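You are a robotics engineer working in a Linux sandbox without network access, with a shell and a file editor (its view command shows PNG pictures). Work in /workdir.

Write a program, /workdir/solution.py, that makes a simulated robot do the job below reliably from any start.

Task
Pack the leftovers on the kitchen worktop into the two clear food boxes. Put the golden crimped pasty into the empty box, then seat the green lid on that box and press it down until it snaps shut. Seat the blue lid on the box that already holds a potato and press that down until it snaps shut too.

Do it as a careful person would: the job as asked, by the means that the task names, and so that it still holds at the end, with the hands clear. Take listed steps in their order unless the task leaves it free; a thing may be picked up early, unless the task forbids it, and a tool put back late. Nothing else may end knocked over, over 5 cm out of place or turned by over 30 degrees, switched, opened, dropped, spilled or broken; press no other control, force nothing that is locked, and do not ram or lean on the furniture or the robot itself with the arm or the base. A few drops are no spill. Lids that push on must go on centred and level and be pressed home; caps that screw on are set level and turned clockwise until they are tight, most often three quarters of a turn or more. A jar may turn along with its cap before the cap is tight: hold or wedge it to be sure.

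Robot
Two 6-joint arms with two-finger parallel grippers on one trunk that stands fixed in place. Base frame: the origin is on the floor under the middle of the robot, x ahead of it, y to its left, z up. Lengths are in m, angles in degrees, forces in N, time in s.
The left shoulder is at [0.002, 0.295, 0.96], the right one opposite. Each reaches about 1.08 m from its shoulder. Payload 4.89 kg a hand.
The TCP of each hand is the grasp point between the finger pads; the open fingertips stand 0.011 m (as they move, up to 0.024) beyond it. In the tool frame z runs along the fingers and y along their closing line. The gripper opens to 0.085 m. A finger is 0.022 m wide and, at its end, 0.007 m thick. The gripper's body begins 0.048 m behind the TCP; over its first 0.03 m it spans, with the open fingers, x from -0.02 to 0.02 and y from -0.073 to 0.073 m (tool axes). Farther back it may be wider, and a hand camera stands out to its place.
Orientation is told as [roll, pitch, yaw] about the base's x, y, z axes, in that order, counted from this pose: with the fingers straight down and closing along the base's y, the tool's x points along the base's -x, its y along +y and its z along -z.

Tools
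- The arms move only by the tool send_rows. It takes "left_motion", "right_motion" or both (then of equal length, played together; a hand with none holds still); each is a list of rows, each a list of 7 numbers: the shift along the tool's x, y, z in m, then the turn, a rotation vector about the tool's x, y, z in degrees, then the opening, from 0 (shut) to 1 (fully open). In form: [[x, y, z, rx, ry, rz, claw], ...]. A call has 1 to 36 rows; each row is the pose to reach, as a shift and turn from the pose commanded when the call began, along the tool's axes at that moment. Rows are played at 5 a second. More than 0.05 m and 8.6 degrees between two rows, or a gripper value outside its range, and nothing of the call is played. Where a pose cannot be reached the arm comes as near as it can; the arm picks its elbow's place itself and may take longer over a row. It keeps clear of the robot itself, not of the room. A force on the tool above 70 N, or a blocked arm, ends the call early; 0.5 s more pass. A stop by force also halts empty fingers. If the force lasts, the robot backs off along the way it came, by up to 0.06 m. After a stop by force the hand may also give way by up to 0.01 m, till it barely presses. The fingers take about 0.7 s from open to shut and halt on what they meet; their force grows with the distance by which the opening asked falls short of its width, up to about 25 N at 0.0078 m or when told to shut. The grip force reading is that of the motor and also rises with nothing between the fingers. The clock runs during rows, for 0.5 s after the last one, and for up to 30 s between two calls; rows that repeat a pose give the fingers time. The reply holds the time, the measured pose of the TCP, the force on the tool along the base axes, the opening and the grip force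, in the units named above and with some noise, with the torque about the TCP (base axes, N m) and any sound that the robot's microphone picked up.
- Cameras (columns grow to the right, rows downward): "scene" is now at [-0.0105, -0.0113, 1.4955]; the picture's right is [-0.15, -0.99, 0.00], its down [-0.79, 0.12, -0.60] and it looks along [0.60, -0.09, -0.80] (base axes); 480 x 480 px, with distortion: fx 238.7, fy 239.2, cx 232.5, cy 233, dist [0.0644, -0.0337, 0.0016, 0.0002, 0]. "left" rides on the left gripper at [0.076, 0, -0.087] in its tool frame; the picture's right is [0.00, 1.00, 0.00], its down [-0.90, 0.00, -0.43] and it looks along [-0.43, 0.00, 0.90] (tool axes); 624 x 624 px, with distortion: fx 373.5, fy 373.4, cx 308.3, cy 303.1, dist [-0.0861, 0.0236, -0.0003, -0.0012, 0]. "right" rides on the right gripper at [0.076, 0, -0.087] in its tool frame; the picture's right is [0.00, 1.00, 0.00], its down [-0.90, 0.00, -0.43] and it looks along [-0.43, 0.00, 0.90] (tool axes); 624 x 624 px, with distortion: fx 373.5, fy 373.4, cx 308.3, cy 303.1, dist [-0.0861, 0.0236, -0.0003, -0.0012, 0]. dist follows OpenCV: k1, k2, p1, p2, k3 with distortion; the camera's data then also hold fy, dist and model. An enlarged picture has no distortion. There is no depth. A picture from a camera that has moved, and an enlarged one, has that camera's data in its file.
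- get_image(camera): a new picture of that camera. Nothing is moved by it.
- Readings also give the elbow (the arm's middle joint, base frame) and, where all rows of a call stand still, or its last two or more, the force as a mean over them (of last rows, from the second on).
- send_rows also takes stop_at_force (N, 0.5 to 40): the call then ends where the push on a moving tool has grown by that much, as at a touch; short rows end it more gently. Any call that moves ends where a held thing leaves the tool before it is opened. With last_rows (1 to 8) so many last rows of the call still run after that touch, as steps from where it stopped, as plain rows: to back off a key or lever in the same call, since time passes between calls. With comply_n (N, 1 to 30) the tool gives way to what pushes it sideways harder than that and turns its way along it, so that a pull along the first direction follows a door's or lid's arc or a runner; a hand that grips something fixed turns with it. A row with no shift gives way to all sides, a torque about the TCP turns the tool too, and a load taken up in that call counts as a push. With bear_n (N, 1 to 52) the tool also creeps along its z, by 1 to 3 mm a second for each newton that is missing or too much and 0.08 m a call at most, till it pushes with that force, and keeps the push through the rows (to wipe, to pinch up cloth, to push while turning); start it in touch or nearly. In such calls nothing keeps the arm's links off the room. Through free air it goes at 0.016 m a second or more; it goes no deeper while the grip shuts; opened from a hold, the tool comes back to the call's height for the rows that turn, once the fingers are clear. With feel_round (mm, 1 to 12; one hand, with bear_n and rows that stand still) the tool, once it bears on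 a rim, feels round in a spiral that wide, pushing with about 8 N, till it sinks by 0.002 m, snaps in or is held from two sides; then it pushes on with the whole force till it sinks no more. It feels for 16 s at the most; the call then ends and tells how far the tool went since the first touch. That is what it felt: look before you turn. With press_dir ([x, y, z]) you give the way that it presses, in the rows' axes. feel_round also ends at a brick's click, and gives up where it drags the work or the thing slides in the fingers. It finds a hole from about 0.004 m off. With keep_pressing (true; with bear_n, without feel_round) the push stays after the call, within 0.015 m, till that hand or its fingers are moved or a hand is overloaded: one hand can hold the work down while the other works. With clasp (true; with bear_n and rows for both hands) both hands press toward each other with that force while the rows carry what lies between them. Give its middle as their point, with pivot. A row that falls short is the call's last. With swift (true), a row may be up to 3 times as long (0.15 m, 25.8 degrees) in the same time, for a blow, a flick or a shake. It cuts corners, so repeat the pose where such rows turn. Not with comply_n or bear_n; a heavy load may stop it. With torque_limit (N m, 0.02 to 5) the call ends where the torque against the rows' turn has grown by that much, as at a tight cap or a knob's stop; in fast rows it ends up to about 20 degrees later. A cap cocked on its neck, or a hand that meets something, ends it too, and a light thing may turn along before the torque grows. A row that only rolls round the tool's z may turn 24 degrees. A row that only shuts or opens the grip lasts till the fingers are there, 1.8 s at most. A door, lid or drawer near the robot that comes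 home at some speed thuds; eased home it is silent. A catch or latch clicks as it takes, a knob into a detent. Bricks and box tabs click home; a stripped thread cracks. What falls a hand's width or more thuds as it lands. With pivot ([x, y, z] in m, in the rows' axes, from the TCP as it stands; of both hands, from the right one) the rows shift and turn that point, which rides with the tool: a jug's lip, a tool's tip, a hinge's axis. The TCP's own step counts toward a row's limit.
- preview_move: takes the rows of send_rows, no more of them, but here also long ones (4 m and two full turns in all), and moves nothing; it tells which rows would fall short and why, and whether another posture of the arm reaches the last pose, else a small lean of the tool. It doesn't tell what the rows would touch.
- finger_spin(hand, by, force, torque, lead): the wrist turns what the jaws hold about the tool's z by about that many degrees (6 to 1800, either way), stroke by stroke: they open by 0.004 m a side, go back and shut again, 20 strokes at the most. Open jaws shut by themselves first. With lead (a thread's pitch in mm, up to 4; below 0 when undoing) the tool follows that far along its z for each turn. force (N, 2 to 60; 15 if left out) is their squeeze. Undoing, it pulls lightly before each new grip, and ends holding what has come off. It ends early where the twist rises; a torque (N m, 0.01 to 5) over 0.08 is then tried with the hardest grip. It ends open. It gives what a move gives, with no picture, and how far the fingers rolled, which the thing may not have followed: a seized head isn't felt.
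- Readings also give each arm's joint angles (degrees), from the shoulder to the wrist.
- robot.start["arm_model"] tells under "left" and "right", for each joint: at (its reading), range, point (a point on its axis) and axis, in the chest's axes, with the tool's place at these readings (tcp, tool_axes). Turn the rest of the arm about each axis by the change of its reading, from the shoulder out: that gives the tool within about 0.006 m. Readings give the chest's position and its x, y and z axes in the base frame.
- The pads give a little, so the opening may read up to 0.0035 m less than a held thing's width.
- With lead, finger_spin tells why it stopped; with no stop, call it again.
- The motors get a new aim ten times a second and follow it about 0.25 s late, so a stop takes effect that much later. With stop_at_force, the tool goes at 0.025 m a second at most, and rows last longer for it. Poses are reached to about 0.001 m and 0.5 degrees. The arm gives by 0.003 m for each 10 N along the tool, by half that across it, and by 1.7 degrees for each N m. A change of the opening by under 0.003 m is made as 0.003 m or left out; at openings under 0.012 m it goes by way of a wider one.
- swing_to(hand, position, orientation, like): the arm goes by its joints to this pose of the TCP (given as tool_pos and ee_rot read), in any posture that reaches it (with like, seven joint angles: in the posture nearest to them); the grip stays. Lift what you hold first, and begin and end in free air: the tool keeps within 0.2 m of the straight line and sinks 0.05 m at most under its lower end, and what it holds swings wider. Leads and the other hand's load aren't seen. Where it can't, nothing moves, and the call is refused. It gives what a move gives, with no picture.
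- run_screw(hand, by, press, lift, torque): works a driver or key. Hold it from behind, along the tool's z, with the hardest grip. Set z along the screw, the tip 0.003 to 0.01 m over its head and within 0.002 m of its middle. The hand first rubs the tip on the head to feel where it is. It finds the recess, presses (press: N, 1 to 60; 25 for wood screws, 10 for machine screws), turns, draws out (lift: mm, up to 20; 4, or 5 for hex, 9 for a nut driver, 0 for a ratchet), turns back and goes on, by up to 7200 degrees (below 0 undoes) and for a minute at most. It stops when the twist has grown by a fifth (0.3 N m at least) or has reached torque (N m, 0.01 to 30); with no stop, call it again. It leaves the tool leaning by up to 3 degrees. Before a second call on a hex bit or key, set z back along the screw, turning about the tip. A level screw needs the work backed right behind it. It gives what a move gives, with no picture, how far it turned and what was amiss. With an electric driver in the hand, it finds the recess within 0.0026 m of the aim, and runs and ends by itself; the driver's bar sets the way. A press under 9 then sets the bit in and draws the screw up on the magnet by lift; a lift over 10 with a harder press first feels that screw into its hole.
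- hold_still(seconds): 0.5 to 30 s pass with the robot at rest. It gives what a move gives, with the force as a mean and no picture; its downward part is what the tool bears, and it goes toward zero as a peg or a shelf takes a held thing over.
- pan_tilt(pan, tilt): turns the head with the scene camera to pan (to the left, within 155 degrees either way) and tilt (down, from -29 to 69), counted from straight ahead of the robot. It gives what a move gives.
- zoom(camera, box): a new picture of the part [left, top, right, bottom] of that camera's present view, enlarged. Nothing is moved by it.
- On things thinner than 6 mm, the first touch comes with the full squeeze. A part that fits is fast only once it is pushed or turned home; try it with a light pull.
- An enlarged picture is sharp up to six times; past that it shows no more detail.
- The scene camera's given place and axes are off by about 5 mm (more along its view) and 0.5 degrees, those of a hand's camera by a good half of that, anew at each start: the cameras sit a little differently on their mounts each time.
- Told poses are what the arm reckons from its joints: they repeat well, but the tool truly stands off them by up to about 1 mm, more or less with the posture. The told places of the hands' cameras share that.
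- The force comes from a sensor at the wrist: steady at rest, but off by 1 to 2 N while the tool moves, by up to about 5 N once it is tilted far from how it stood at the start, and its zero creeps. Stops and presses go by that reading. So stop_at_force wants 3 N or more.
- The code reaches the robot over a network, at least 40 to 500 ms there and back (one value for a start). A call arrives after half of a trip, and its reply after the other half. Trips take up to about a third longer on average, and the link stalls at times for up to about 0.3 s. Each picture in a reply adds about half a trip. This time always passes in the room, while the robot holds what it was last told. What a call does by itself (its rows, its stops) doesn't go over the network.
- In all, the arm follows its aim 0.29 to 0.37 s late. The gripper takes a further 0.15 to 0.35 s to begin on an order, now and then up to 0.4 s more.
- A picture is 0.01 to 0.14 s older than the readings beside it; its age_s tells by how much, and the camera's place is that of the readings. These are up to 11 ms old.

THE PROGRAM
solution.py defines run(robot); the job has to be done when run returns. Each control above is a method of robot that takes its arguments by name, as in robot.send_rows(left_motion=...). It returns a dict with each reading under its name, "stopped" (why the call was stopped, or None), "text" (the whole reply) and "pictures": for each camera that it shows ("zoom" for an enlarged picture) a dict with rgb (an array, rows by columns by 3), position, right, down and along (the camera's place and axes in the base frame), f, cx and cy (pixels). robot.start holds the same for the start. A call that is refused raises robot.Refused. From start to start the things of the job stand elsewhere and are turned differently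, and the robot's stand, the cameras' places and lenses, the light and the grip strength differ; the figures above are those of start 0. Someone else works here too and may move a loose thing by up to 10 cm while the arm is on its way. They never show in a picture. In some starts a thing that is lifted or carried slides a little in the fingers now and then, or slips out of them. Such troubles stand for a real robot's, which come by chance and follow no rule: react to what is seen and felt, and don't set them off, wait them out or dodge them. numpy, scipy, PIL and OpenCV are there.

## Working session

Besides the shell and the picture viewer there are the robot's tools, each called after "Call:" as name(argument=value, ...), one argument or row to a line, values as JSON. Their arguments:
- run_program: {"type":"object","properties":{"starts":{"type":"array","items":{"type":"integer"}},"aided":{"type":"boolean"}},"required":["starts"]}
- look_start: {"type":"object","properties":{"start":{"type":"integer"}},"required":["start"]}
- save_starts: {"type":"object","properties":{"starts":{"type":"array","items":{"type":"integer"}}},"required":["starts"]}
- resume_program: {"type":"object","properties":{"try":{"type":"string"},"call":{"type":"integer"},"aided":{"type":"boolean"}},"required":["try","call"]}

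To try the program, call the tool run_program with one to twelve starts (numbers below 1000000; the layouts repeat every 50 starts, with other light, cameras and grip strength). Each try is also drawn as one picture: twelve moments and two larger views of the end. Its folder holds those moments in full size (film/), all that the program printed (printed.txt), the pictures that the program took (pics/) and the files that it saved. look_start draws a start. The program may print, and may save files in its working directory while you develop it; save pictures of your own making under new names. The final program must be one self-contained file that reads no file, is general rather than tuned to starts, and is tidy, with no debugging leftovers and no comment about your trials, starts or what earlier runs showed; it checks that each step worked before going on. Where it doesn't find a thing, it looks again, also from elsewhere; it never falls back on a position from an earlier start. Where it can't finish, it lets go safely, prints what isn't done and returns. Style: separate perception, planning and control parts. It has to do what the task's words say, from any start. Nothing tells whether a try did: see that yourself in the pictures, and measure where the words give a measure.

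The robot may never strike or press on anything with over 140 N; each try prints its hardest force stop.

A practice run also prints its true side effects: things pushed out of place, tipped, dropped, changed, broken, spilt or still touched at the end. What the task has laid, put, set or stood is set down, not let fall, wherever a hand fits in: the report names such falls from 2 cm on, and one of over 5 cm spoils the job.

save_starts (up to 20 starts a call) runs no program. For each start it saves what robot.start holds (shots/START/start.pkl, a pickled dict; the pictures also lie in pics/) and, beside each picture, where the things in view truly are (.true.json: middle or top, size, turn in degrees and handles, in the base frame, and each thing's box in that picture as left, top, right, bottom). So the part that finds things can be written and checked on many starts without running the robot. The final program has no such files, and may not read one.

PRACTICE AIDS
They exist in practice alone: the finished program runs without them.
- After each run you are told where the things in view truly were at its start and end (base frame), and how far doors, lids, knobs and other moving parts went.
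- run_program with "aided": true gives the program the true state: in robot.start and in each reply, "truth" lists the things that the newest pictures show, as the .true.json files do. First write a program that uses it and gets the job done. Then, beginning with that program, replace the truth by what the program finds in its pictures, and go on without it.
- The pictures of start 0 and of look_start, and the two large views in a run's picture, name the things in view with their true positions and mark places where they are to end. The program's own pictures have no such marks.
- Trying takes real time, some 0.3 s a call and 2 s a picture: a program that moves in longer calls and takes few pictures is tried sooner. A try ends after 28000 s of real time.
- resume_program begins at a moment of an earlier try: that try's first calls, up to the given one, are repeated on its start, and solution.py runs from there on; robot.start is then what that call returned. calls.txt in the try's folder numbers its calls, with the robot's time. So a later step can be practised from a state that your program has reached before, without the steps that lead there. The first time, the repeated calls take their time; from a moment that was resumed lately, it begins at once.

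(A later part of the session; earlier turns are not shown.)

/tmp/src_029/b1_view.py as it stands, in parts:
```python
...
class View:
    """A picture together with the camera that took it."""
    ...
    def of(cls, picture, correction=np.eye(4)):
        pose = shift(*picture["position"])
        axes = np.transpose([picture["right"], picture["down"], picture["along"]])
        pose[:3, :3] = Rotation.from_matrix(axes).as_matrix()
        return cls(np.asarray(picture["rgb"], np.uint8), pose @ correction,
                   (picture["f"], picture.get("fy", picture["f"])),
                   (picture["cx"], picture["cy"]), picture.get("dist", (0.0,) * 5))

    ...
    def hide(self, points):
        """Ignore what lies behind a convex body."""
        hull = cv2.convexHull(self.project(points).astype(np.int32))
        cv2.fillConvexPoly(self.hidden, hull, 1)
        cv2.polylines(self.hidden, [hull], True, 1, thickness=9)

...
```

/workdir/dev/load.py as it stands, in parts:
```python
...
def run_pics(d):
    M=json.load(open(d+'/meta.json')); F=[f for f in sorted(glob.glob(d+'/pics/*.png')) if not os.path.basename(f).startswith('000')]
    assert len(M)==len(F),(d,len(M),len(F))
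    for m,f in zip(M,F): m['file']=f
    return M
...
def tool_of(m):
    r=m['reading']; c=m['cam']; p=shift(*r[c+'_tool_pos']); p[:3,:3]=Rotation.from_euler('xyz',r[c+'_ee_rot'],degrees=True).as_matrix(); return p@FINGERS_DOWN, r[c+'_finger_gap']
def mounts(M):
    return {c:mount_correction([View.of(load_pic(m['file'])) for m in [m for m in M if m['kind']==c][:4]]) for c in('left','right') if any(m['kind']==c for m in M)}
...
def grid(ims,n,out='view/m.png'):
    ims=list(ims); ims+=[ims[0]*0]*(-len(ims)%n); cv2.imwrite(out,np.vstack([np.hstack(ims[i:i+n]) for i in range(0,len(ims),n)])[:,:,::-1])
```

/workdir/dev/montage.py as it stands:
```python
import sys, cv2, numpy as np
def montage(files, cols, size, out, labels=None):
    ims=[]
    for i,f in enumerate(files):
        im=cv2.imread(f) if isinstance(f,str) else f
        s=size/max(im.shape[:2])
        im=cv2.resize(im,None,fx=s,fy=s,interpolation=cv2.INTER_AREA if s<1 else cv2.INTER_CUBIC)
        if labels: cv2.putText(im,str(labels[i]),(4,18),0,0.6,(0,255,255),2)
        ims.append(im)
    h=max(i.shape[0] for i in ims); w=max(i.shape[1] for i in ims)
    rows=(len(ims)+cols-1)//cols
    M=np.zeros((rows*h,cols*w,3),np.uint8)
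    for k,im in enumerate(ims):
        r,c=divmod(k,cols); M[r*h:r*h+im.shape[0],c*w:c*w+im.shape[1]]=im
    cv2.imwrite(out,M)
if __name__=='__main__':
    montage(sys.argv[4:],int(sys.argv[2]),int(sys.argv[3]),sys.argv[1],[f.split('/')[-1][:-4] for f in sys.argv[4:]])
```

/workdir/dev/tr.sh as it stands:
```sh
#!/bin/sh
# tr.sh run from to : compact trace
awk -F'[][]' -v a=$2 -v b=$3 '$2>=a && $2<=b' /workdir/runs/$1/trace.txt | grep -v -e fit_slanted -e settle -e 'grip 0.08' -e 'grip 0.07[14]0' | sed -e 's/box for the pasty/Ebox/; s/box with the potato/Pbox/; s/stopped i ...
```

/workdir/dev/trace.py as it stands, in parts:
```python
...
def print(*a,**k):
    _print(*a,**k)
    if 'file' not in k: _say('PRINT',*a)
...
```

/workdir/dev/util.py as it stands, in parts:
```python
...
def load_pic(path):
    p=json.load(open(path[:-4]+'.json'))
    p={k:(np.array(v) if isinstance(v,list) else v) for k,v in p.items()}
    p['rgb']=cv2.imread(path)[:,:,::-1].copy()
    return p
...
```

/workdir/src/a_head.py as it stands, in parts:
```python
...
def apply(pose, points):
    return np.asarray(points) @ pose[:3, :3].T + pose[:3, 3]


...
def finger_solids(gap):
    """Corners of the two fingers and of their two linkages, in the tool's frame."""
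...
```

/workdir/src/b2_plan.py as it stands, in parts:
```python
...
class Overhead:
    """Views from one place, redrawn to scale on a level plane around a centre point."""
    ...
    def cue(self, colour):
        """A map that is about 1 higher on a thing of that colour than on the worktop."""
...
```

Call:
run_program(
  starts=[13,19,30,3,5,12,15,21],
  aided=true,
)

```text
start 13: the program ran to its end; ended at 676 s after 268 calls; force stops 0; side effects: none; picture: runs/046_start13/film.png
truly, at the start (base frame, m): pasty middle [1.017, -0.273, 0.947], turned -102.0 degrees; food box middle [0.874, -0.082, 0.96], turned -132.0 degrees; food box middle [0.943, 0.098, 0.96], turned -132.0 degrees; cooker front left knob middle [0.263, -0.543, 0.857], turned to 180.0 degrees (shut 180.0, open 0.0); cooker back left knob middle [0.194, -0.62, 0.857], turned to 180.0 degrees (shut 180.0, open 0.0)
truly, at the end (base frame, m): pasty middle [0.881, -0.087, 0.963], turned -137.0 degrees; food box middle [0.875, -0.085, 0.96], turned -133.0 degrees; food box middle [0.943, 0.098, 0.96], turned -132.0 degrees
truly, parts that move: cooker front left knob turns from 180 (shut) to 0 (open) degrees: 180 at the start, 180 to 180 on the way, 180 at the end; cooker back left knob turns from 180 (shut) to 0 (open) degrees: 180 at the start, 180 to 180 on the way, 180 at the end; top north units drawer slides from 0 (shut) to 475 (open) mm: 0 at the start, 0 to 0 on the way, 0 at the end; dial turns from 0 (shut) to 355 (open) degrees: 0 at the start, 0 to 0 on the way, 0 at the end; second north units drawer slides from 0 (shut) to 475 (open) mm: 0 at the start, 0 to 0 on the way, 0 at the end; pressure cooker lid catch slides from 0 (shut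) to 20 (open) mm: 0 at the start, 0 to 0 on the way, 0 at the end; pressure cooker stop button slides from 0 (shut) to 3 (open) mm: -0 at the start, -0 to -0 on the way, -0 at the end
  [36] the right forearm leant on something, up to 46 N 
Setback: the arm brushed against something
  [37] the right forearm leant on something, up to 45 N 
  [38] the right forearm leant on something, up to 40 N 
Setback: the arm brushed against something
  [119] heard snap
Setback: the fingers missed the lid's rim
Setback: the blue lid cannot be gripped where it lies
Setback: the blue lid cannot be gripped where it lies
Setback: the blue lid cannot be gripped where it lies
Setback: the blue lid cannot be gripped where it lies
Setback: the blue lid cannot be gripped where it lies
Setback: the blue lid cannot be gripped where it lies
Setback: the blue lid cannot be gripped where it lies
Setback: the blue lid cannot be gripped where it lies
Setback: the blue lid cannot be gripped where it lies
Setback: the blue lid cannot be gripped where it lies
Setback: the blue lid cannot be gripped where it lies
Not done: shut the box with the potato with the blue lid
Not done: leave the box for the pasty in its place
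Not done: leave the box with the potato in its place

start 19: the program ran to its end; ended at 553 s after 265 calls; force stops 0; side effects: none; picture: runs/046_start19/film.png
truly, at the start (base frame, m): pasty middle [0.679, -0.009, 0.947], turned 80.0 degrees; food box middle [0.569, -0.041, 0.96], turned -91.0 degrees; food box middle [0.501, 0.14, 0.96], turned -91.0 degrees; lid middle [0.487, -0.2, 0.948], turned -91.0 degrees; baking potato middle [0.501, 0.14, 0.959], turned -91.0 degrees; lid middle [0.513, 0.31, 0.948], turned -91.0 degrees; saucepan lid middle [0.681, -0.401, 1.045], turned -151.0 degrees; saucepan middle [0.609, -0.442, 0.979], turned -151.0 degrees; baking potato middle [0.694, 0.357, 0.954], turned -91.0 degrees
truly, at the end (base frame, m): pasty middle [0.566, -0.04, 0.962], turned 95.0 degrees; food box middle [0.572, -0.041, 0.96], turned -90.0 degrees; food box middle [0.505, 0.14, 0.96], turned -91.0 degrees; third cooker-side wall cupboard cupboard door middle [0.74, -0.22, 1.678], turned to 0.0 degrees (shut 0.0, open 94.0)
truly, parts that move: third cooker-side wall cupboard cupboard door turns from 0 (shut) to 94 (open) degrees: 0 at the start, 0 to 0 on the way, 0 at the end; top north units drawer slides from 0 (shut) to 475 (open) mm: 0 at the start, 0 to 0 on the way, 0 at the end; dial turns from 0 (shut) to 355 (open) degrees: 0 at the start, 0 to 0 on the way, 0 at the end; second north units drawer slides from 0 (shut) to 475 (open) mm: 0 at the start, 0 to 0 on the way, 0 at the end; third north units drawer slides from 0 (shut) to 475 (open) mm: 0 at the start, 0 to 0 on the way, 0 at the end; pressure cooker stop button slides from 0 (shut) to 3 (open) mm: -0 at the start, -0 to -0 on the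 way, -0 at the end; pressure cooker lid catch slides from 0 (shut) to 20 (open) mm: 0 at the start, 0 to 0 on the way, 0 at the end; pressure cooker start button slides from 0 (shut) to 3 (open) mm: -0 at the start, -0 to -0 on the way, -0 at the end
  [93] STOP stopped in row 13 (left hand): the held thing left the tool; the commanded pose is now the
Setback: stopped in row 13 (left hand): the held thing left the tool; the commanded pose is now the measured one
  [117] STOP stopped in row 3 (left hand): the held thing left the tool; the commanded pose is now the 
Setback: stopped in row 3 (left hand): the held thing left the tool; the commanded pose is now the measured one
Setback: the fingers missed the lid's rim
  [140] STOP stopped in row 5 (left hand): the held thing left the tool; the commanded pose is now the 
Setback: stopped in row 5 (left hand): the held thing left the tool; the commanded pose is now the measured one
  [188] heard snap
  [203] STOP stopped in row 8 (right hand): the held thing left the tool; the commanded pose is now the
Setback: stopped in row 8 (right hand): the held thing left the tool; the commanded pose is now the measured one
  [220] STOP stopped in row 6 (left hand): the held thing left the tool; the commanded pose is now the 
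Setback: stopped in row 6 (left hand): the held thing left the tool; the commanded pose is now the measured one
  [262] heard snap

start 30: the program ran to its end; ended at 302 s after 141 calls; force stops 0; side effects: none; picture: runs/046_start30/film.png
truly, at the start (base frame, m): pasty middle [0.953, 0.174, 0.947], turned -125.0 degrees; food box middle [0.705, -0.112, 0.96], turned 158.0 degrees; food box middle [0.515, 0.171, 0.96], turned -88.0 degrees; baking potato middle [0.515, 0.171, 0.959], turned -88.0 degrees; lid middle [0.518, -0.169, 0.948], turned -88.0 degrees; lid middle [0.519, 0.342, 0.948], turned -88.0 degrees; saucepan lid middle [0.723, -0.359, 1.045], turned -148.0 degrees; saucepan middle [0.653, -0.404, 0.979], turned -148.0 degrees; baking potato middle [0.696, 0.399, 0.954], turned -88.0 degrees
truly, at the end (base frame, m): food box middle [0.702, -0.115, 0.96], turned 158.0 degrees; food box middle [0.52, 0.171, 0.96], turned -87.0 degrees
truly, parts that move: top north units drawer slides from 0 (shut) to 475 (open) mm: 0 at the start, 0 to 0 on the way, 0 at the end; dial turns from 0 (shut) to 355 (open) degrees: 0 at the start, 0 to 0 on the way, 0 at the end; second north units drawer slides from 0 (shut) to 475 (open) mm: 0 at the start, 0 to 0 on the way, 0 at the end; pressure cooker lid claw slides from 0 (shut) to 20 (open) mm: 0 at the start, 0 to 0 on the way, 0 at the end; pressure cooker stop button slides from 0 (shut) to 3 (open) mm: -0 at the start, -0 to -0 on the way, -0 at the end; pressure cooker lid catch slides from 0 (shut) to 20 (open) mm: 0 at the start, 0 to 0 on the way, 0 at the end; pressure cooker start button slides from 0 (shut) to 3 (open) mm: -0 at the start, -0 to -0 on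 the way, -0 at the end
  [96] heard snap
  [138] heard snap

start 3: the program ran to its end; ended at 342 s after 159 calls; force stops 0; side effects: none; picture: runs/046_start3/film.png
truly, at the start (base frame, m): pasty middle [0.887, 0.083, 0.947], turned 47.0 degrees; food box middle [0.697, -0.105, 0.96], turned -28.0 degrees; food box middle [0.521, 0.19, 0.96], turned -87.0 degrees; lid middle [0.526, -0.15, 0.948], turned -87.0 degrees; saucepan lid middle [0.731, -0.34, 1.045], turned -147.0 degrees; baking potato middle [0.521, 0.19, 0.959], turned -87.0 degrees; saucepan middle [0.661, -0.384, 0.979], turned -147.0 degrees; lid middle [0.523, 0.36, 0.948], turned -87.0 degrees
truly, at the end (base frame, m): food box middle [0.695, -0.11, 0.96], turned -28.0 degrees; food box middle [0.525, 0.191, 0.96], turned -88.0 degrees
truly, parts that move: top north units drawer slides from 0 (shut) to 475 (open) mm: 0 at the start, 0 to 0 on the way, 0 at the end; dial turns from 0 (shut) to 355 (open) degrees: 0 at the start, 0 to 0 on the way, 0 at the end; second north units drawer slides from 0 (shut) to 475 (open) mm: 0 at the start, 0 to 0 on the way, 0 at the end; pressure cooker stop button slides from 0 (shut) to 3 (open) mm: -0 at the start, -0 to -0 on the way, -0 at the end; pressure cooker lid catch slides from 0 (shut) to 20 (open) mm: 0 at the start, 0 to 0 on the way, 0 at the end; pressure cooker start button slides from 0 (shut) to 3 (open) mm: -0 at the start, -0 to -0 on the way, -0 at the end
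  [84] heard snap
  [101] STOP stopped in row 7 (left hand): the held thing left the tool; the commanded pose is now the 
Setback: stopped in row 7 (left hand): the held thing left the tool; the commanded pose is now the measured one
  [116] STOP stopped in row 7 (left hand): the held thing left the tool; the commanded pose is now the 
Setback: stopped in row 7 (left hand): the held thing left the tool; the commanded pose is now the measured one
  [156] heard snap

start 5: the program ran to its end; ended at 398 s after 175 calls; force stops 0; side effects: none; picture: runs/046_start5/film.png
truly, at the start (base frame, m): pasty middle [0.847, 0.034, 0.947], turned 132.0 degrees; food box middle [0.621, -0.19, 0.96], turned 163.0 degrees; food box middle [0.461, 0.142, 0.96], turned -91.0 degrees; baking potato middle [0.461, 0.142, 0.959], turned -91.0 degrees; lid middle [0.443, -0.198, 0.948], turned -91.0 degrees; lid middle [0.475, 0.312, 0.948], turned -91.0 degrees; saucepan lid middle [0.635, -0.401, 1.045], turned -151.0 degrees; baking potato middle [0.656, 0.357, 0.954], turned -91.0 degrees; saucepan middle [0.562, -0.441, 0.979], turned -151.0 degrees
truly, at the end (base frame, m): pasty middle [0.618, -0.192, 0.963], turned 162.0 degrees; food box middle [0.621, -0.188, 0.96], turned 164.0 degrees; food box middle [0.465, 0.142, 0.96], turned -91.0 degrees; third cooker-side wall cupboard cupboard door middle [0.696, -0.221, 1.678], turned to 0.0 degrees (shut 0.0, open 94.0); second cooker-side wall cupboard cupboard door middle [0.704, 0.125, 1.678], turned to 0.0 degrees (shut 0.0, open 94.0)
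truly, parts that move: second cooker-side wall cupboard cupboard door turns from 0 (shut) to 94 (open) degrees: 0 at the start, 0 to 0 on the way, 0 at the end; third cooker-side wall cupboard cupboard door turns from 0 (shut) to 94 (open) degrees: 0 at the start, 0 to 0 on the way, 0 at the end; top north units drawer slides from 0 (shut) to 475 (open) mm: 0 at the start, 0 to 0 on the way, 0 at the end; dial turns from 0 (shut) to 355 (open) degrees: 0 at the start, 0 to 0 on the way, 0 at the end; second north units drawer slides from 0 (shut) to 475 (open) mm: 0 at the start, 0 to 0 on the way, 0 at the end; pressure cooker stop button slides from 0 (shut) to 3 (open) mm: -0 at the start, -0 to -0 on the way, -0 at the end; pressure cooker lid catch slides from 0 (shut) to 20 (open) mm: 0 at the start, 0 to 0 on the way, 0 at the end; pressure cooker start button slides from 0 (shut) to 3 (open) mm: -0 at the start, -0 to -0 on the way, -0 at the end
  [29] STOP stopped in row 3 (left hand): the held thing left the tool; the commanded pose is now the 
Setback: the pasty is not in the box
  [75] STOP stopped in row 1 (right hand): the held thing left the tool; the commanded pose is now the
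Setback: stopped in row 1 (right hand): the held thing left the tool; the commanded pose is now the measured one
Setback: the fingers missed the lid's rim
  [129] heard snap
  [172] heard snap

start 12: the program ran to its end; ended at 412 s after 175 calls; force stops 0; side effects: none; picture: runs/046_start12/film.png
truly, at the start (base frame, m): pasty middle [0.771, 0.072, 0.947], turned -174.0 degrees; food box middle [0.747, -0.213, 0.96], turned -31.0 degrees; food box middle [0.531, 0.094, 0.96], turned -93.0 degrees; lid middle [0.502, -0.245, 0.948], turned -93.0 degrees; baking potato middle [0.531, 0.094, 0.959], turned -93.0 degrees; lid middle [0.551, 0.263, 0.948], turned -93.0 degrees; saucepan lid middle [0.688, -0.454, 1.045], turned -153.0 degrees
truly, at the end (base frame, m): pasty middle [0.741, -0.144, 0.96], turned 143.0 degrees; food box middle [0.742, -0.138, 0.96], turned -30.0 degrees; food box middle [0.535, 0.094, 0.96], turned -93.0 degrees
truly, parts that move: top north units drawer slides from 0 (shut) to 475 (open) mm: 0 at the start, 0 to 0 on the way, 0 at the end; dial turns from 0 (shut) to 355 (open) degrees: 0 at the start, 0 to 0 on the way, 0 at the end; second north units drawer slides from 0 (shut) to 475 (open) mm: 0 at the start, 0 to 0 on the way, 0 at the end; third north units drawer slides from 0 (shut) to 475 (open) mm: 0 at the start, 0 to 0 on the way, 0 at the end; pressure cooker stop button slides from 0 (shut) to 3 (open) mm: -0 at the start, -0 to -0 on the way, -0 at the end; pressure cooker lid catch slides from 0 (shut) to 20 (open) mm: 0 at the start, 0 to 0 on the way, 0 at the end; pressure cooker start button slides from 0 (shut) to 3 (open) mm: -0 at the start, -0 to -0 on the way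, -0 at the end
  [44] STOP stopped in row 3 (right hand): the held thing left the tool; the commanded pose is now the
  [84] STOP stopped in row 8 (right hand): the held thing left the tool; the commanded pose is now the
Setback: stopped in row 8 (right hand): the held thing left the tool; the commanded pose is now the measured one
  [127] heard snap
  [172] heard snap

start 15: the program ran to its end; ended at 363 s after 179 calls; force stops 0; side effects: none; picture: runs/046_start15/film.png
truly, at the start (base frame, m): pasty middle [0.88, 0.008, 0.947], turned 76.0 degrees; food box middle [0.754, -0.238, 0.96], turned -31.0 degrees; food box middle [0.509, 0.041, 0.96], turned -96.0 degrees; lid middle [0.465, -0.296, 0.948], turned -96.0 degrees; saucepan lid middle [0.642, -0.513, 1.045], turned -156.0 degrees; baking potato middle [0.509, 0.041, 0.959], turned -96.0 degrees; lid middle [0.536, 0.209, 0.948], turned -96.0 degrees; saucepan middle [0.566, -0.547, 0.979], turned -156.0 degrees
truly, at the end (base frame, m): pasty middle [0.757, -0.229, 0.963], turned -35.0 degrees; food box middle [0.756, -0.235, 0.96], turned -31.0 degrees; food box middle [0.514, 0.041, 0.96], turned -95.0 degrees; third cooker-side wall cupboard cupboard door middle [0.716, -0.338, 1.678], turned to 0.0 degrees (shut 0.0, open 94.0)
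truly, parts that move: third cooker-side wall cupboard cupboard door turns from 0 (shut) to 94 (open) degrees: 0 at the start, 0 to 0 on the way, 0 at the end; top north units drawer slides from 0 (shut) to 475 (open) mm: 0 at the start, 0 to 0 on the way, 0 at the end; dial turns from 0 (shut) to 355 (open) degrees: 0 at the start, 0 to 0 on the way, 0 at the end; second north units drawer slides from 0 (shut) to 475 (open) mm: 0 at the start, 0 to 0 on the way, 0 at the end; pressure cooker stop button slides from 0 (shut) to 3 (open) mm: -0 at the start, -0 to -0 on the way, -0 at the end; pressure cooker lid catch slides from 0 (shut) to 20 (open) mm: 0 at the start, 0 to 0 on the way, 0 at the end; pressure cooker start button slides from 0 (shut) to 3 (open) mm: -0 at the start, -0 to -0 on the way, -0 at the end
Setback: the fingers missed the pasty
  [119] heard snap
  [132] STOP stopped in row 5 (right hand): the held thing left the tool; the commanded pose is now the
Setback: stopped in row 5 (right hand): the held thing left the tool; the commanded pose is now the measured one
  [176] heard snap

start 21: the program ran to its end; ended at 617 s after 256 calls; force stops 0; side effects: none; picture: runs/046_start21/film.png
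truly, at the start (base frame, m): pasty middle [0.883, 0.036, 0.947], turned -75.0 degrees; food box middle [0.656, 0.198, 0.96], turned -32.0 degrees; food box middle [0.466, 0.159, 0.96], turned -85.0 degrees; lid middle [0.46, 0.329, 0.948], turned -85.0 degrees; pressure cooker lid catch middle [0.607, 0.654, 1.181], slid to 0.0 (shut 0.0, open 0.02); baking potato middle [0.466, 0.159, 0.959], turned -85.0 degrees; saucepan lid middle [0.7, -0.361, 1.045], turned -145.0 degrees; baking potato middle [0.635, 0.395, 0.954], turned -85.0 degrees; saucepan middle [0.631, -0.408, 0.979], turned -145.0 degrees; cooker front left knob middle [0.472, -0.775, 0.857], turned to 180.0 degrees (shut 180.0, open 0.0); pressure cooker stop button middle [0.634, 0.64, 0.995], slid to -0.0 (shut 0.0, open 0.003)
truly, at the end (base frame, m): pasty middle [0.653, 0.202, 0.963], turned -38.0 degrees; food box middle [0.649, 0.199, 0.96], turned -33.0 degrees; food box middle [0.466, 0.159, 0.96], turned -85.0 degrees; second cooker-side wall cupboard cupboard door middle [0.709, 0.17, 1.678], turned to 0.0 degrees (shut 0.0, open 94.0); third cooker-side wall cupboard cupboard door middle [0.74, -0.175, 1.678], turned to 0.0 degrees (shut 0.0, open 94.0)
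truly, parts that move: pressure cooker lid catch slides from 0 (shut) to 20 (open) mm: 0 at the start, 0 to 0 on the way, 0 at the end; cooker front left knob turns from 180 (shut) to 0 (open) degrees: 180 at the start, 180 to 180 on the way, 180 at the end; pressure cooker stop button slides from 0 (shut) to 3 (open) mm: -0 at the start, -0 to -0 on the way, -0 at the end; second cooker-side wall cupboard cupboard door turns from 0 (shut) to 94 (open) degrees: 0 at the start, 0 to 0 on the way, 0 at the end; third cooker-side wall cupboard cupboard door turns from 0 (shut) to 94 (open) degrees: 0 at the start, 0 to 0 on the way, 0 at the end; top north units drawer slides from 0 (shut) to 475 (open) mm: 0 at the start, 0 to 0 on the way, 0 at the end; dial turns from 0 (shut) to 355 (open) degrees: 0 at the start, 0 to 0 on the way, 0 at the end; second north units drawer slides from 0 (shut) to 475 (open) mm: 0 at the start, 0 to 0 on the way, 0 at the end
  [56] STOP stopped in row 14 (left hand): the held thing left the tool; the commanded pose is now the
Setback: stopped in row 14 (left hand): the held thing left the tool; the commanded pose is now the measured one
  [67] STOP stopped in row 6 (left hand): the held thing left the tool; the commanded pose is now the 
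Setback: the green lid has slipped
  [88] STOP stopped in row 5 (left hand): the held thing left the tool; the commanded pose is now the 
Setback: stopped in row 5 (left hand): the held thing left the tool; the commanded pose is now the measured one
Setback: the fingers missed the lid's rim
  [120] STOP stopped in row 5 (left hand): the held thing left the tool; the commanded pose is now the 
Setback: stopped in row 5 (left hand): the held thing left the tool; the commanded pose is now the measured one
  [131] STOP stopped in row 11 (left hand): the held thing left the tool; the commanded pose is now the
Setback: the fingers missed the lid's rim
Setback: the green lid does not lie level
  [183] STOP stopped in row 6 (left hand): the held thing left the tool; the commanded pose is now the 
Setback: stopped in row 6 (left hand): the held thing left the tool; the commanded pose is now the measured one
Setback: the green lid hangs askew
  [224] STOP stopped in row 6 (left hand): the held thing left the tool; the commanded pose is now the 
Setback: stopped in row 6 (left hand): the held thing left the tool; the commanded pose is now the measured one
Setback: the green lid does not lie level
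  [253] STOP stopped in row 12 (left hand): the held thing left the tool; the commanded pose is now the
Setback: stopped in row 12 (left hand): the held thing left the tool; the commanded pose is now the measured one
Not done: shut the box for the pasty with the green lid
Not done: shut the box with the potato with the blue lid
Not done: leave the box for the pasty in its place
Not done: leave the box with the potato in its place
```

```bash
cd /workdir; dev/tr.sh 046_start21 42 256 | grep -v -e "Ebox" -e "let_go" -e "Setback: .*held thing" -e "grip 0.0[12]" -e "feel False.*z 0.99" | sed 's/green lid //; s/PRINT *//; s/: the held thing left the tool//' | cut -c1-150
```

```text
[44] see 0.94/1.00 [0.4858 -0.1806 0.9570 y94.8] TRUE [0.486, -0.18, 0.948] y-85.0 t0
[46] feel False [-0.3 -0.5 -0.2] z 1.0020 gap 0.0304 g 0.1
[49] feel True [0.2 0.2 7. ] z 0.9762 gap 0.0304 g 0.1
[53] grip 0.0000 z 0.9771 gap 0.0120 g 32.3
[55] check_load 0.47/0.47 (1.3 0.0 -0.4 mm; -0.6 -0.1 -0.0 deg) [0.4854 -0.1800 0.9817 y94.8 t0.6] TRUE [0.486, -0.18, 0.973] y-85.0 t0
[55] DONE pick_up left lean 0
[56] [56] STOP  14 (left hand)
[60] see 0.99/1.00 [0.6216 0.1215 0.9748 y154.5 t41.7] TRUE [0.624, 0.127, 0.969] y-25.0 t42
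[62] feel False [-0.1  0.2  0.2] z 1.0373 gap 0.0300 g 0.0
[63] feel False [ 0.4 -0.6  0.1] z 1.0188 gap 0.0300 g 0.0
[67] [67] STOP  6 (left hand)
[67] grip 0.0000 z 1.0200 gap 0.0104 g 0.2
[70] check_load 0.08/0.53 (-5.1 -2.9 -16.7 mm; -22.4 0.5 -0.0 deg) [0.6158 0.0992 1.0215 y154.5 t22.5] TRUE [0.626, 0.127, 0.968] y-25.0 t41
[70] Setback: the has slipped
[76] see 0.55/0.97 [0.6498 0.1345 0.9570 y154.2] TRUE [0.626, 0.127, 0.968] y-25.0 t41
[78] see 0.69/0.72 [0.6232 0.1214 0.9740 y154.2 t40.7] TRUE [0.626, 0.127, 0.968] y-25.0 t41
[80] see 1.00/1.00 [0.6233 0.1211 0.9750 y154.3 t40.7] TRUE [0.626, 0.127, 0.968] y-25.0 t41
[82] feel False [-0.   0.5 -0.3] z 1.0371 gap 0.0304 g 0.0
[83] feel False [ 0.2 -0.4 -0.1] z 1.0185 gap 0.0304 g 0.1
[87] grip 0.0000 z 1.0183 gap 0.0120 g 31.9
[88] [88] STOP  5 (left hand)
[92] see 0.57/1.00 [0.6518 0.1388 0.9570 y155.3] TRUE [0.629, 0.132, 0.97] y-24.0 t43
[94] see 0.75/0.77 [0.6265 0.1260 0.9754 y155.5 t43.5] TRUE [0.629, 0.132, 0.97] y-24.0 t43
[96] see 0.57/1.00 [0.6511 0.1388 0.9570 y155.2] TRUE [0.629, 0.132, 0.97] y-24.0 t43
[98] see 0.61/0.61 [0.6247 0.1267 0.9813 y155.6 t44.4] TRUE [0.629, 0.132, 0.97] y-24.0 t43
[100] see 1.00/1.00 [0.6263 0.1262 0.9758 y155.5 t43.2] TRUE [0.629, 0.132, 0.97] y-24.0 t43
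[102] feel False [0.2 0.2 0.2] z 1.0384 gap 0.0304 g 0.0
[103] feel False [ 0.2 -0.3  0.1] z 1.0203 gap 0.0304 g 0.1
[107] grip 0.0000 z 1.0214 gap 0.0000 g 26.1
[107] Setback: the fingers missed the lid's rim
[112] see 1.00/1.00 [0.6292 0.1282 0.9762 y156.0 t43.2] TRUE [0.632, 0.134, 0.97] y-24.0 t44
[114] feel False [-0.  -0.1  0.2] z 1.0388 gap 0.0300 g 0.1
[115] feel False [0.1 0.4 0.4] z 1.0209 gap 0.0300 g 0.1
[119] grip 0.0000 z 1.0210 gap 0.0120 g 31.9
[120] [120] STOP  5 (left hand)
[124] see 0.98/1.00 [0.6308 0.1311 0.9761 y155.4 t45.9] TRUE [0.633, 0.137, 0.971] y-24.0 t46
[126] feel False [ 0.2 -0.5 -0.2] z 1.0382 gap 0.0295 g 0.1
[127] feel False [-0.3  0.1  0.5] z 1.0217 gap 0.0295 g 0.1
[131] [131] STOP  11 (left hand)
[131] grip 0.0000 z 1.0222 gap 0.0000 g 21.8
[131] Setback: the fingers missed the lid's rim
[136] see 0.97/1.00 [0.6274 0.1342 0.9756 y154.9 t45.3] TRUE [0.63, 0.14, 0.97] y-25.0 t45
[138] feel False [0.2 0.1 0.3] z 1.0383 gap 0.0300 g 0.1
[139] feel False [-0.4  0.7 -0.1] z 1.0205 gap 0.0300 g 0.1
[143] grip 0.0000 z 1.0205 gap 0.0120 g 19.1
[146] check_load 0.41/0.53 (1.0 0.0 -0.4 mm; -0.5 4.6 -0.0 deg) [0.6154 0.1105 1.0388 y155.2 t4.8] TRUE [0.617, 0.11, 1.032] y-25.0 t1
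[146] DONE pick_up left lean 0
[148] check_load 0.43/0.55 (1.2 0.1 -0.8 mm; -1.1 4.3 -0.0 deg) [0.6189 0.1456 1.0387 y148.5 t4.3] TRUE [0.62, 0.145, 1.032] y-31.0 t1
[151] check_load 0.44/0.53 (1.4 0.0 -0.4 mm; -0.5 4.2 -0.0 deg) [0.6202 0.1503 1.0388 y147.4 t4.1] TRUE [0.622, 0.149, 1.032] y-33.0 t1
[154] check_load 0.48/0.56 (0.4 0.0 -0.9 mm; -1.2 4.5 -0.0 deg) [0.6609 0.2108 1.0292 y147.8 t0.7] TRUE [0.661, 0.211, 1.022] y-32.0 t4
[156] feel False [ 0.  -0.1  0.1] z 1.0255 gap 0.0120 g 19.3
[158] check_load 0.46/0.56 (0.6 0.0 -0.9 mm; -1.1 4.0 -0.0 deg) [0.6538 0.2020 1.0049 y147.7 t3.1] TRUE [0.654, 0.201, 0.997] y-32.0 t7
[161] feel True [-0.2  0.3  7.4] z 1.0233 gap 0.0120 g 19.5
[161] Setback: the does not lie level
[167] feel True [ 0.3 -0.   2.7] z 0.9803 gap 0.0120 g 19.7
[174] see 0.94/1.00 [0.4867 -0.1811 0.9570 y93.8] TRUE [0.487, -0.181, 0.948] y-86.0 t0
[176] feel False [ 0.  -0.8  0.1] z 1.0023 gap 0.0300 g 0.1
[178] feel True [-0.2  0.1  7.2] z 0.9764 gap 0.0300 g 0.0
[182] grip 0.0000 z 0.9782 gap 0.0120 g 32.0
[183] [183] STOP  6 (left hand)
[190] see 0.94/1.00 [0.4896 -0.1807 0.9570 y93.1] TRUE [0.489, -0.18, 0.948] y-87.0 t0
[192] feel False [ 0.3 -0.3  0.3] z 1.0025 gap 0.0304 g 0.1
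[194] feel True [0.5 0.3 7.2] z 0.9764 gap 0.0304 g 0.0
[197] grip 0.0000 z 0.9775 gap 0.0120 g 20.0
[199] check_load 0.47/0.47 (-0.3 0.0 -0.4 mm; -0.5 0.2 -0.0 deg) [0.4894 -0.1808 0.9817 y93.1 t0.6] TRUE [0.489, -0.18, 0.973] y-87.0 t0
[199] DONE pick_up left lean 0
[201] check_load 0.42/0.55 (1.8 0.1 -3.3 mm; -4.4 3.0 -0.0 deg) [0.6155 0.1482 1.0357 y147.1 t5.3] TRUE [0.617, 0.148, 1.029] y-33.0 t2
[201] Setback: the hangs askew
[203] feel False [-0.6 -0.1  1.4] z 0.9787 gap 0.0120 g 19.0
[210] see 0.95/1.00 [0.4894 -0.1821 0.9570 y92.2] TRUE [0.489, -0.182, 0.948] y-88.0 t0
[212] feel False [-0.6 -0.1 -0.2] z 1.0020 gap 0.0300 g 0.0
[214] feel True [0.3 0.  7.1] z 0.9763 gap 0.0300 g 0.0
[218] grip 0.0000 z 0.9775 gap 0.0120 g 31.3
[220] check_load 0.47/0.48 (0.7 0.0 -0.7 mm; -0.9 0.4 -0.0 deg) [0.4896 -0.1818 0.9822 y92.6 t0.7] TRUE [0.49, -0.181, 0.974] y-87.0 t0
[220] DONE pick_up left lean 0
[222] check_load 0.44/0.56 (2.2 0.1 -2.2 mm; -2.9 2.5 -0.0 deg) [0.6159 0.1478 1.0366 y146.6 t3.7] TRUE [0.617, 0.147, 1.03] y-33.0 t0
[224] [224] STOP  6 (left hand)
[228] see 0.92/1.00 [0.6571 0.2069 1.0030 y146.2 t9.5] TRUE [0.656, 0.206, 0.996] y-33.0 t10
[230] feel False [-0.7 -0.5  0.1] z 1.0406 gap 0.0304 g 0.0
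[231] feel False [ 1.   1.  -0.5] z 1.0156 gap 0.0304 g 0.1
[235] grip 0.0000 z 1.0167 gap 0.0120 g 19.5
[238] check_load 0.44/0.56 (1.4 0.0 -1.7 mm; -2.2 3.1 -0.0 deg) [0.6572 0.2102 1.0372 y146.0 t3.8] TRUE [0.658, 0.21, 1.031] y-34.0 t1
[238] DONE pick_up left lean 0
[240] check_load 0.42/0.56 (1.6 0.0 -2.0 mm; -2.6 2.8 -0.0 deg) [0.6152 0.1470 1.0365 y146.9 t4.0] TRUE [0.616, 0.147, 1.031] y-33.0 t1
[243] check_load 0.47/0.56 (1.4 0.0 -1.3 mm; -1.8 4.5 -0.0 deg) [0.6568 0.2088 1.0305 y147.1 t1.7] TRUE [0.657, 0.209, 1.024] y-33.0 t3
[247] feel False [-0.1  0.2  0.5] z 1.0261 gap 0.0120 g 19.1
[249] check_load 0.46/0.58 (1.5 0.0 -1.7 mm; -2.3 4.1 -0.0 deg) [0.6503 0.1988 1.0040 y147.1 t2.8] TRUE [0.65, 0.199, 0.998] y-33.0 t7
[252] feel True [0.2 0.2 6.9] z 1.0231 gap 0.0120 g 19.4
[252] Setback: the does not lie level
[253] [253] STOP  12 (left hand)
[256] Not done: shut the Pbox with the blue lid
[256] Not done: leave the Pbox in its place
[256] END pasty [0.653, 0.202, 0.963] -38.0 23
[256] END food box [0.649, 0.199, 0.96] -33.0 0
[256] END food box [0.466, 0.159, 0.96] -85.0 0
[256] END lid [0.65, 0.199, 0.998] -33.0 7
[256] END lid [0.46, 0.329, 0.948] -85.0 0
```

```bash
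cd /workdir && cat > dev/grips.py <<'EOF'
import re,glob,sys
for f in sorted(sum((glob.glob('/workdir/runs/%s*/trace.txt'%a) for a in sys.argv[1:]),[])):
    out=''; cur=None
    for l in open(f):
        m=re.match(r'\[(\d+)\] grip 0.0000 z ([\d.]+) gap (0.01\d+) g ([\d.]+)',l)
        if m: cur=int(m[1]); out+=' | %s%.0f'%('s' if float(m[2])>.985 else '',float(m[4])); first=True
        elif cur:
            m=re.match(r'\[(\d+)\] (settle|feel).* g ([\d.]+)',l)
            if m and first: out+='>%.0f'%float(m[3]); first=False
            m=re.match(r'\[(\d+)\] PRINT.*STOP.*row (\d+).*left the tool',l)
            if m: out+=' DROP+%d/r%s'%(int(m[1])-cur,m[2]); cur=None
            elif 'DONE seat' in l: out+=' ok'; cur=None
            elif 'Setback' in l: out+=' '+l.split()[-1]; cur=None
    print(f.split('/')[3].replace('_start','_'),out)
EOF
python3 dev/grips.py 034 046
```

```text
034_1  | 22>22 DROP+11/r11 | s22>22 ok | 22>22 ok
034_2  | 24>24 ok | 26>25 ok
034_3  | 24 DROP+3/r13 | s24>23 DROP+14/r14 | s36>37 ok | 39 DROP+1/r6 | 24>24 ok
034_4  | 18 DROP+1/r5 | 20>20 ok | 20 was | 19>19 ok
034_5  | 20>20 ok | 21 was | 20 was | 20 was | 20 was | 21 was | 20 was | 21 was | 21 was
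034_6 
046_12  | 32>32 DROP+12/r8 | s34>34 ok | 32>33 ok
046_13  | 20>20 ok
046_15  | 16>16 ok | 16 DROP+1/r5 | 16>16 ok
046_19  | 19>19 DROP+12/r13 | s19 DROP+11/r3 | s19 DROP+4/r5 | s19>18 ok | 19 DROP+3/r8 | s18 DROP+1/r6 | s19>19 ok
046_21  | 32 DROP+3/r14 | s0 slipped | s32 DROP+1/r5 | s32 DROP+1/r5 | s19>20 level | 32 DROP+1/r6 | 20 askew | 31 DROP+6/r6 | s20>20 level
046_3  | 39>39 ok | 39 DROP+3/r7 | s24 DROP+2/r7 | s28>28 ok
046_30  | 22>22 ok | 37>37 ok
046_5  | 19 DROP+6/r1 | s21>21 ok | 20>20 ok
```

```bash
cd /workdir/dev && cat > t22.py <<'EOF'
from load import *
r=sys.argv[1]; M=run_pics('/workdir/runs/'+r); mt=mounts(M); ims=[]
for c in map(int,sys.argv[3:]):
    m=[m for m in M if m['call']==c][0]; tool,gap=tool_of(m); v=View.of(load_pic(m['file']),mt[m['kind']])
    for b in apply(tool,finger_solids(gap)): v.hide(b)
    o=Overhead([v],apply(tool,(0,0,.02)),.13,.0005)
    ims+=[cv2.resize(v.rgb,(520,520)),np.clip(o.rgb*170,0,255).astype(np.uint8),np.dstack([np.nan_to_num(o.cue(sys.argv[2]),nan=.5)*255]*3).clip(0,255).astype(np.uint8)]
grid([cv2.resize(i,(400,400),interpolation=cv2.INTER_AREA) for i in ims],3,'/workdir/view/m.png')
EOF
python3 t22.py 046_start21 green 222
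```

```text
(no output)
```

View /workdir/view/m.png

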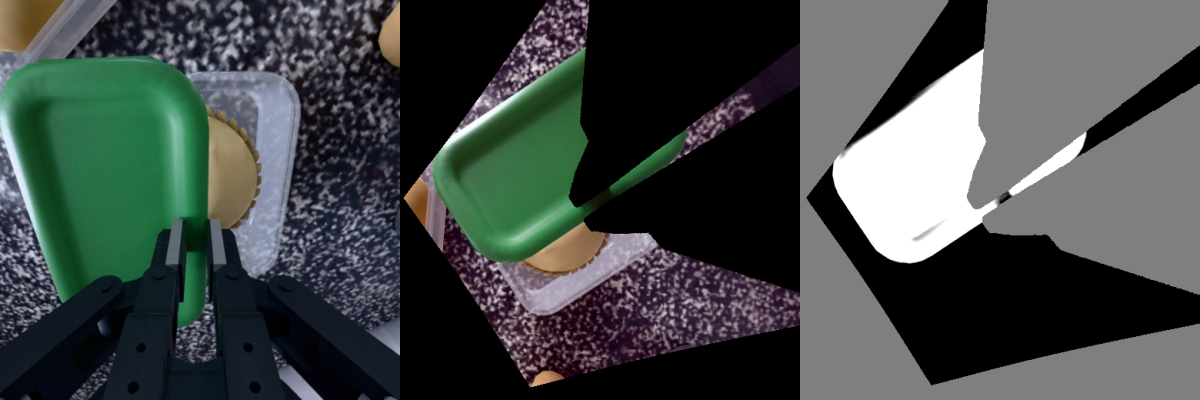

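```bash
cd /workdir; dev/tr.sh 046_start5 34 52 | cut -c1-140; echo; dev/tr.sh 046_start15 19 56 | grep -v "grip 0.07" | cut -c1-140 | head -24; echo; dev/tr.sh 046_start13 26 50 | cut -c1-140;  dev/tr.sh 046_start13 130 160 | cut -c1-150
```

```text
[35] check_load pasty 0.60/0.72 (2.6 0.1 0.0 mm; 0.0 -1.1 0.0 deg) [0.6188 -0.1892 1.0155 y162.9 t1.1] TRUE [0.62, -0.19, 1.033] y163.0 t0
[36] bring_over Ebox 0.30/0.34 (0.5 -0.4 0.0 mm; 0.0 -0.0 -0.1 deg) [0.6205 -0.1907 y163.0] TRUE [0.621, -0.19, 0.96] y163.0 t0
[38] feel False [0.1 0.4 0.7] z 1.0080 gap 0.0689 g 4.9
[39] grip 0.0719 z 1.0079 gap 0.0725 g 0.1
[43] see Ebox 0.93/1.00 [0.6198 -0.1933 y163.9] TRUE [0.62, -0.192, 0.96] y164.0 t0
[43] PRINT Setback: the pasty is not in the box
[44] DONE let_go_safely left lean 0

[19] see pasty 0.97/1.00 [0.8808 0.0069 y76.3] TRUE [0.88, 0.008, 0.947] y76.0 t0
[22] feel False [-1.   0.1  0.9] z 0.9705 gap 0.0853 g 0.1
[24] feel True [0.2 0.  6.8] z 0.9434 gap 0.0853 g 0.6
[30] grip 0.0680 z 0.9489 gap 0.0680 g 0.5
[32] grip 0.0670 z 0.9491 gap 0.0673 g 0.5
[34] grip 0.0660 z 0.9497 gap 0.0662 g 0.4
[35] grip 0.0690 z 0.9487 gap 0.0695 g 0.0
[36] grip 0.0650 z 0.9495 gap 0.0655 g 0.8
[37] grip 0.0680 z 0.9487 gap 0.0688 g 0.1
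[38] grip 0.0640 z 0.9500 gap 0.0641 g 0.1
[39] grip 0.0670 z 0.9493 gap 0.0673 g 0.5
[40] grip 0.0630 z 0.9504 gap 0.0637 g 0.4
[41] grip 0.0660 z 0.9493 gap 0.0670 g 0.2
[42] grip 0.0620 z 0.9505 gap 0.0626 g 0.1
[43] grip 0.0650 z 0.9498 gap 0.0655 g 0.1
[44] grip 0.0610 z 0.9508 gap 0.0612 g 0.0
[44] PRINT Setback: the fingers missed the pasty
[45] grip 0.0642 z 0.9509 gap 0.0641 g 0.0
[46] DONE let_go_safely right lean 18
[49] see Ebox 0.96/1.00 [0.7539 -0.2384 y148.6] TRUE [0.754, -0.238, 0.96] y-31.0 t0
[51] see pasty 0.98/1.00 [0.7973 0.0444 y71.8] TRUE [0.797, 0.045, 0.947] y72.0 t0
[53] feel False [ 0.1 -0.   0.2] z 0.9670 gap 0.0853 g 0.1
[55] feel True [-0.1 -0.3  6.9] z 0.9407 gap 0.0853 g 0.3

[33] see Ebox 0.94/1.00 [0.8741 -0.0826 y48.1] TRUE [0.874, -0.082, 0.96] y-132.0 t0
[35] see pasty 0.88/1.00 [1.0153 -0.2739 y-102.3] TRUE [1.017, -0.273, 0.947] y-102.0 t0
[36] PRINT   [36] the right forearm leant on something, up to 46 N 
[36] PRINT Setback: the arm brushed against something
[37] PRINT   [37] the right forearm leant on something, up to 45 N 
[37] grip 0.0430 z 0.9963 gap 0.0429 g 0.0
[38] PRINT   [38] the right forearm leant on something, up to 40 N 
[38] PRINT Setback: the arm brushed against something
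[39] grip 0.0459 z 1.0092 gap 0.0459 g 0.1
[40] DONE let_go_safely right lean 40
[44] see Ebox 0.91/1.00 [0.8743 -0.0829 y48.1] TRUE [0.874, -0.082, 0.96] y-132.0 t0
[46] see pasty 0.89/1.00 [1.0157 -0.2741 y-102.4] TRUE [1.017, -0.273, 0.947] y-102.0 t0
[48] feel False [0.  0.2 0.7] z 0.9595 gap 0.0396 g 0.0
[50] feel False [ 0.6 -0.3  1. ] z 0.9598 gap 0.0400 g 0.1
[133] see Pbox 0.92/1.00 [0.9429 0.0983 y47.9] TRUE [0.943, 0.098, 0.96] y-132.0 t0
[135] see blue lid 0.91/1.00 [1.0646 0.2185 0.9570 y47.3] TRUE [1.064, 0.218, 0.948] y-132.0 t0
[137] feel False [ 0.2  0.2 -0.7] z 1.0022 gap 0.0300 g 0.0
[138] feel False [0.  0.2 0.5] z 0.9794 gap 0.0300 g 0.0
[142] grip 0.0000 z 0.9795 gap 0.0000 g 1.0
[142] PRINT Setback: the fingers missed the lid's rim
[143] grip 0.0120 z 0.9798 gap 0.0118 g 0.0
[144] DONE let_go_safely left lean 33
[148] see Pbox 0.96/1.00 [0.9430 0.0984 y47.9] TRUE [0.943, 0.098, 0.96] y-132.0 t0
[150] see blue lid 0.89/1.00 [1.0742 0.2114 0.9570 y48.9] TRUE [1.073, 0.211, 0.948] y-131.0 t0
[152] see blue lid 0.91/1.00 [1.0741 0.2114 0.9570 y48.8] TRUE [1.073, 0.211, 0.948] y-131.0 t0
[154] see blue lid 0.90/0.98 [1.0741 0.2114 0.9570 y48.9] TRUE [1.073, 0.211, 0.948] y-131.0 t0
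[156] see blue lid 0.91/1.00 [1.0742 0.2113 0.9570 y49.0] TRUE [1.073, 0.211, 0.948] y-131.0 t0
[156] PRINT Setback: the blue lid cannot be gripped where it lies
[157] DONE let_go_safely left lean 40
[159] see Pbox 0.96/1.00 [0.9430 0.0986 y48.0] TRUE [0.943, 0.098, 0.96] y-132.0 t0
```

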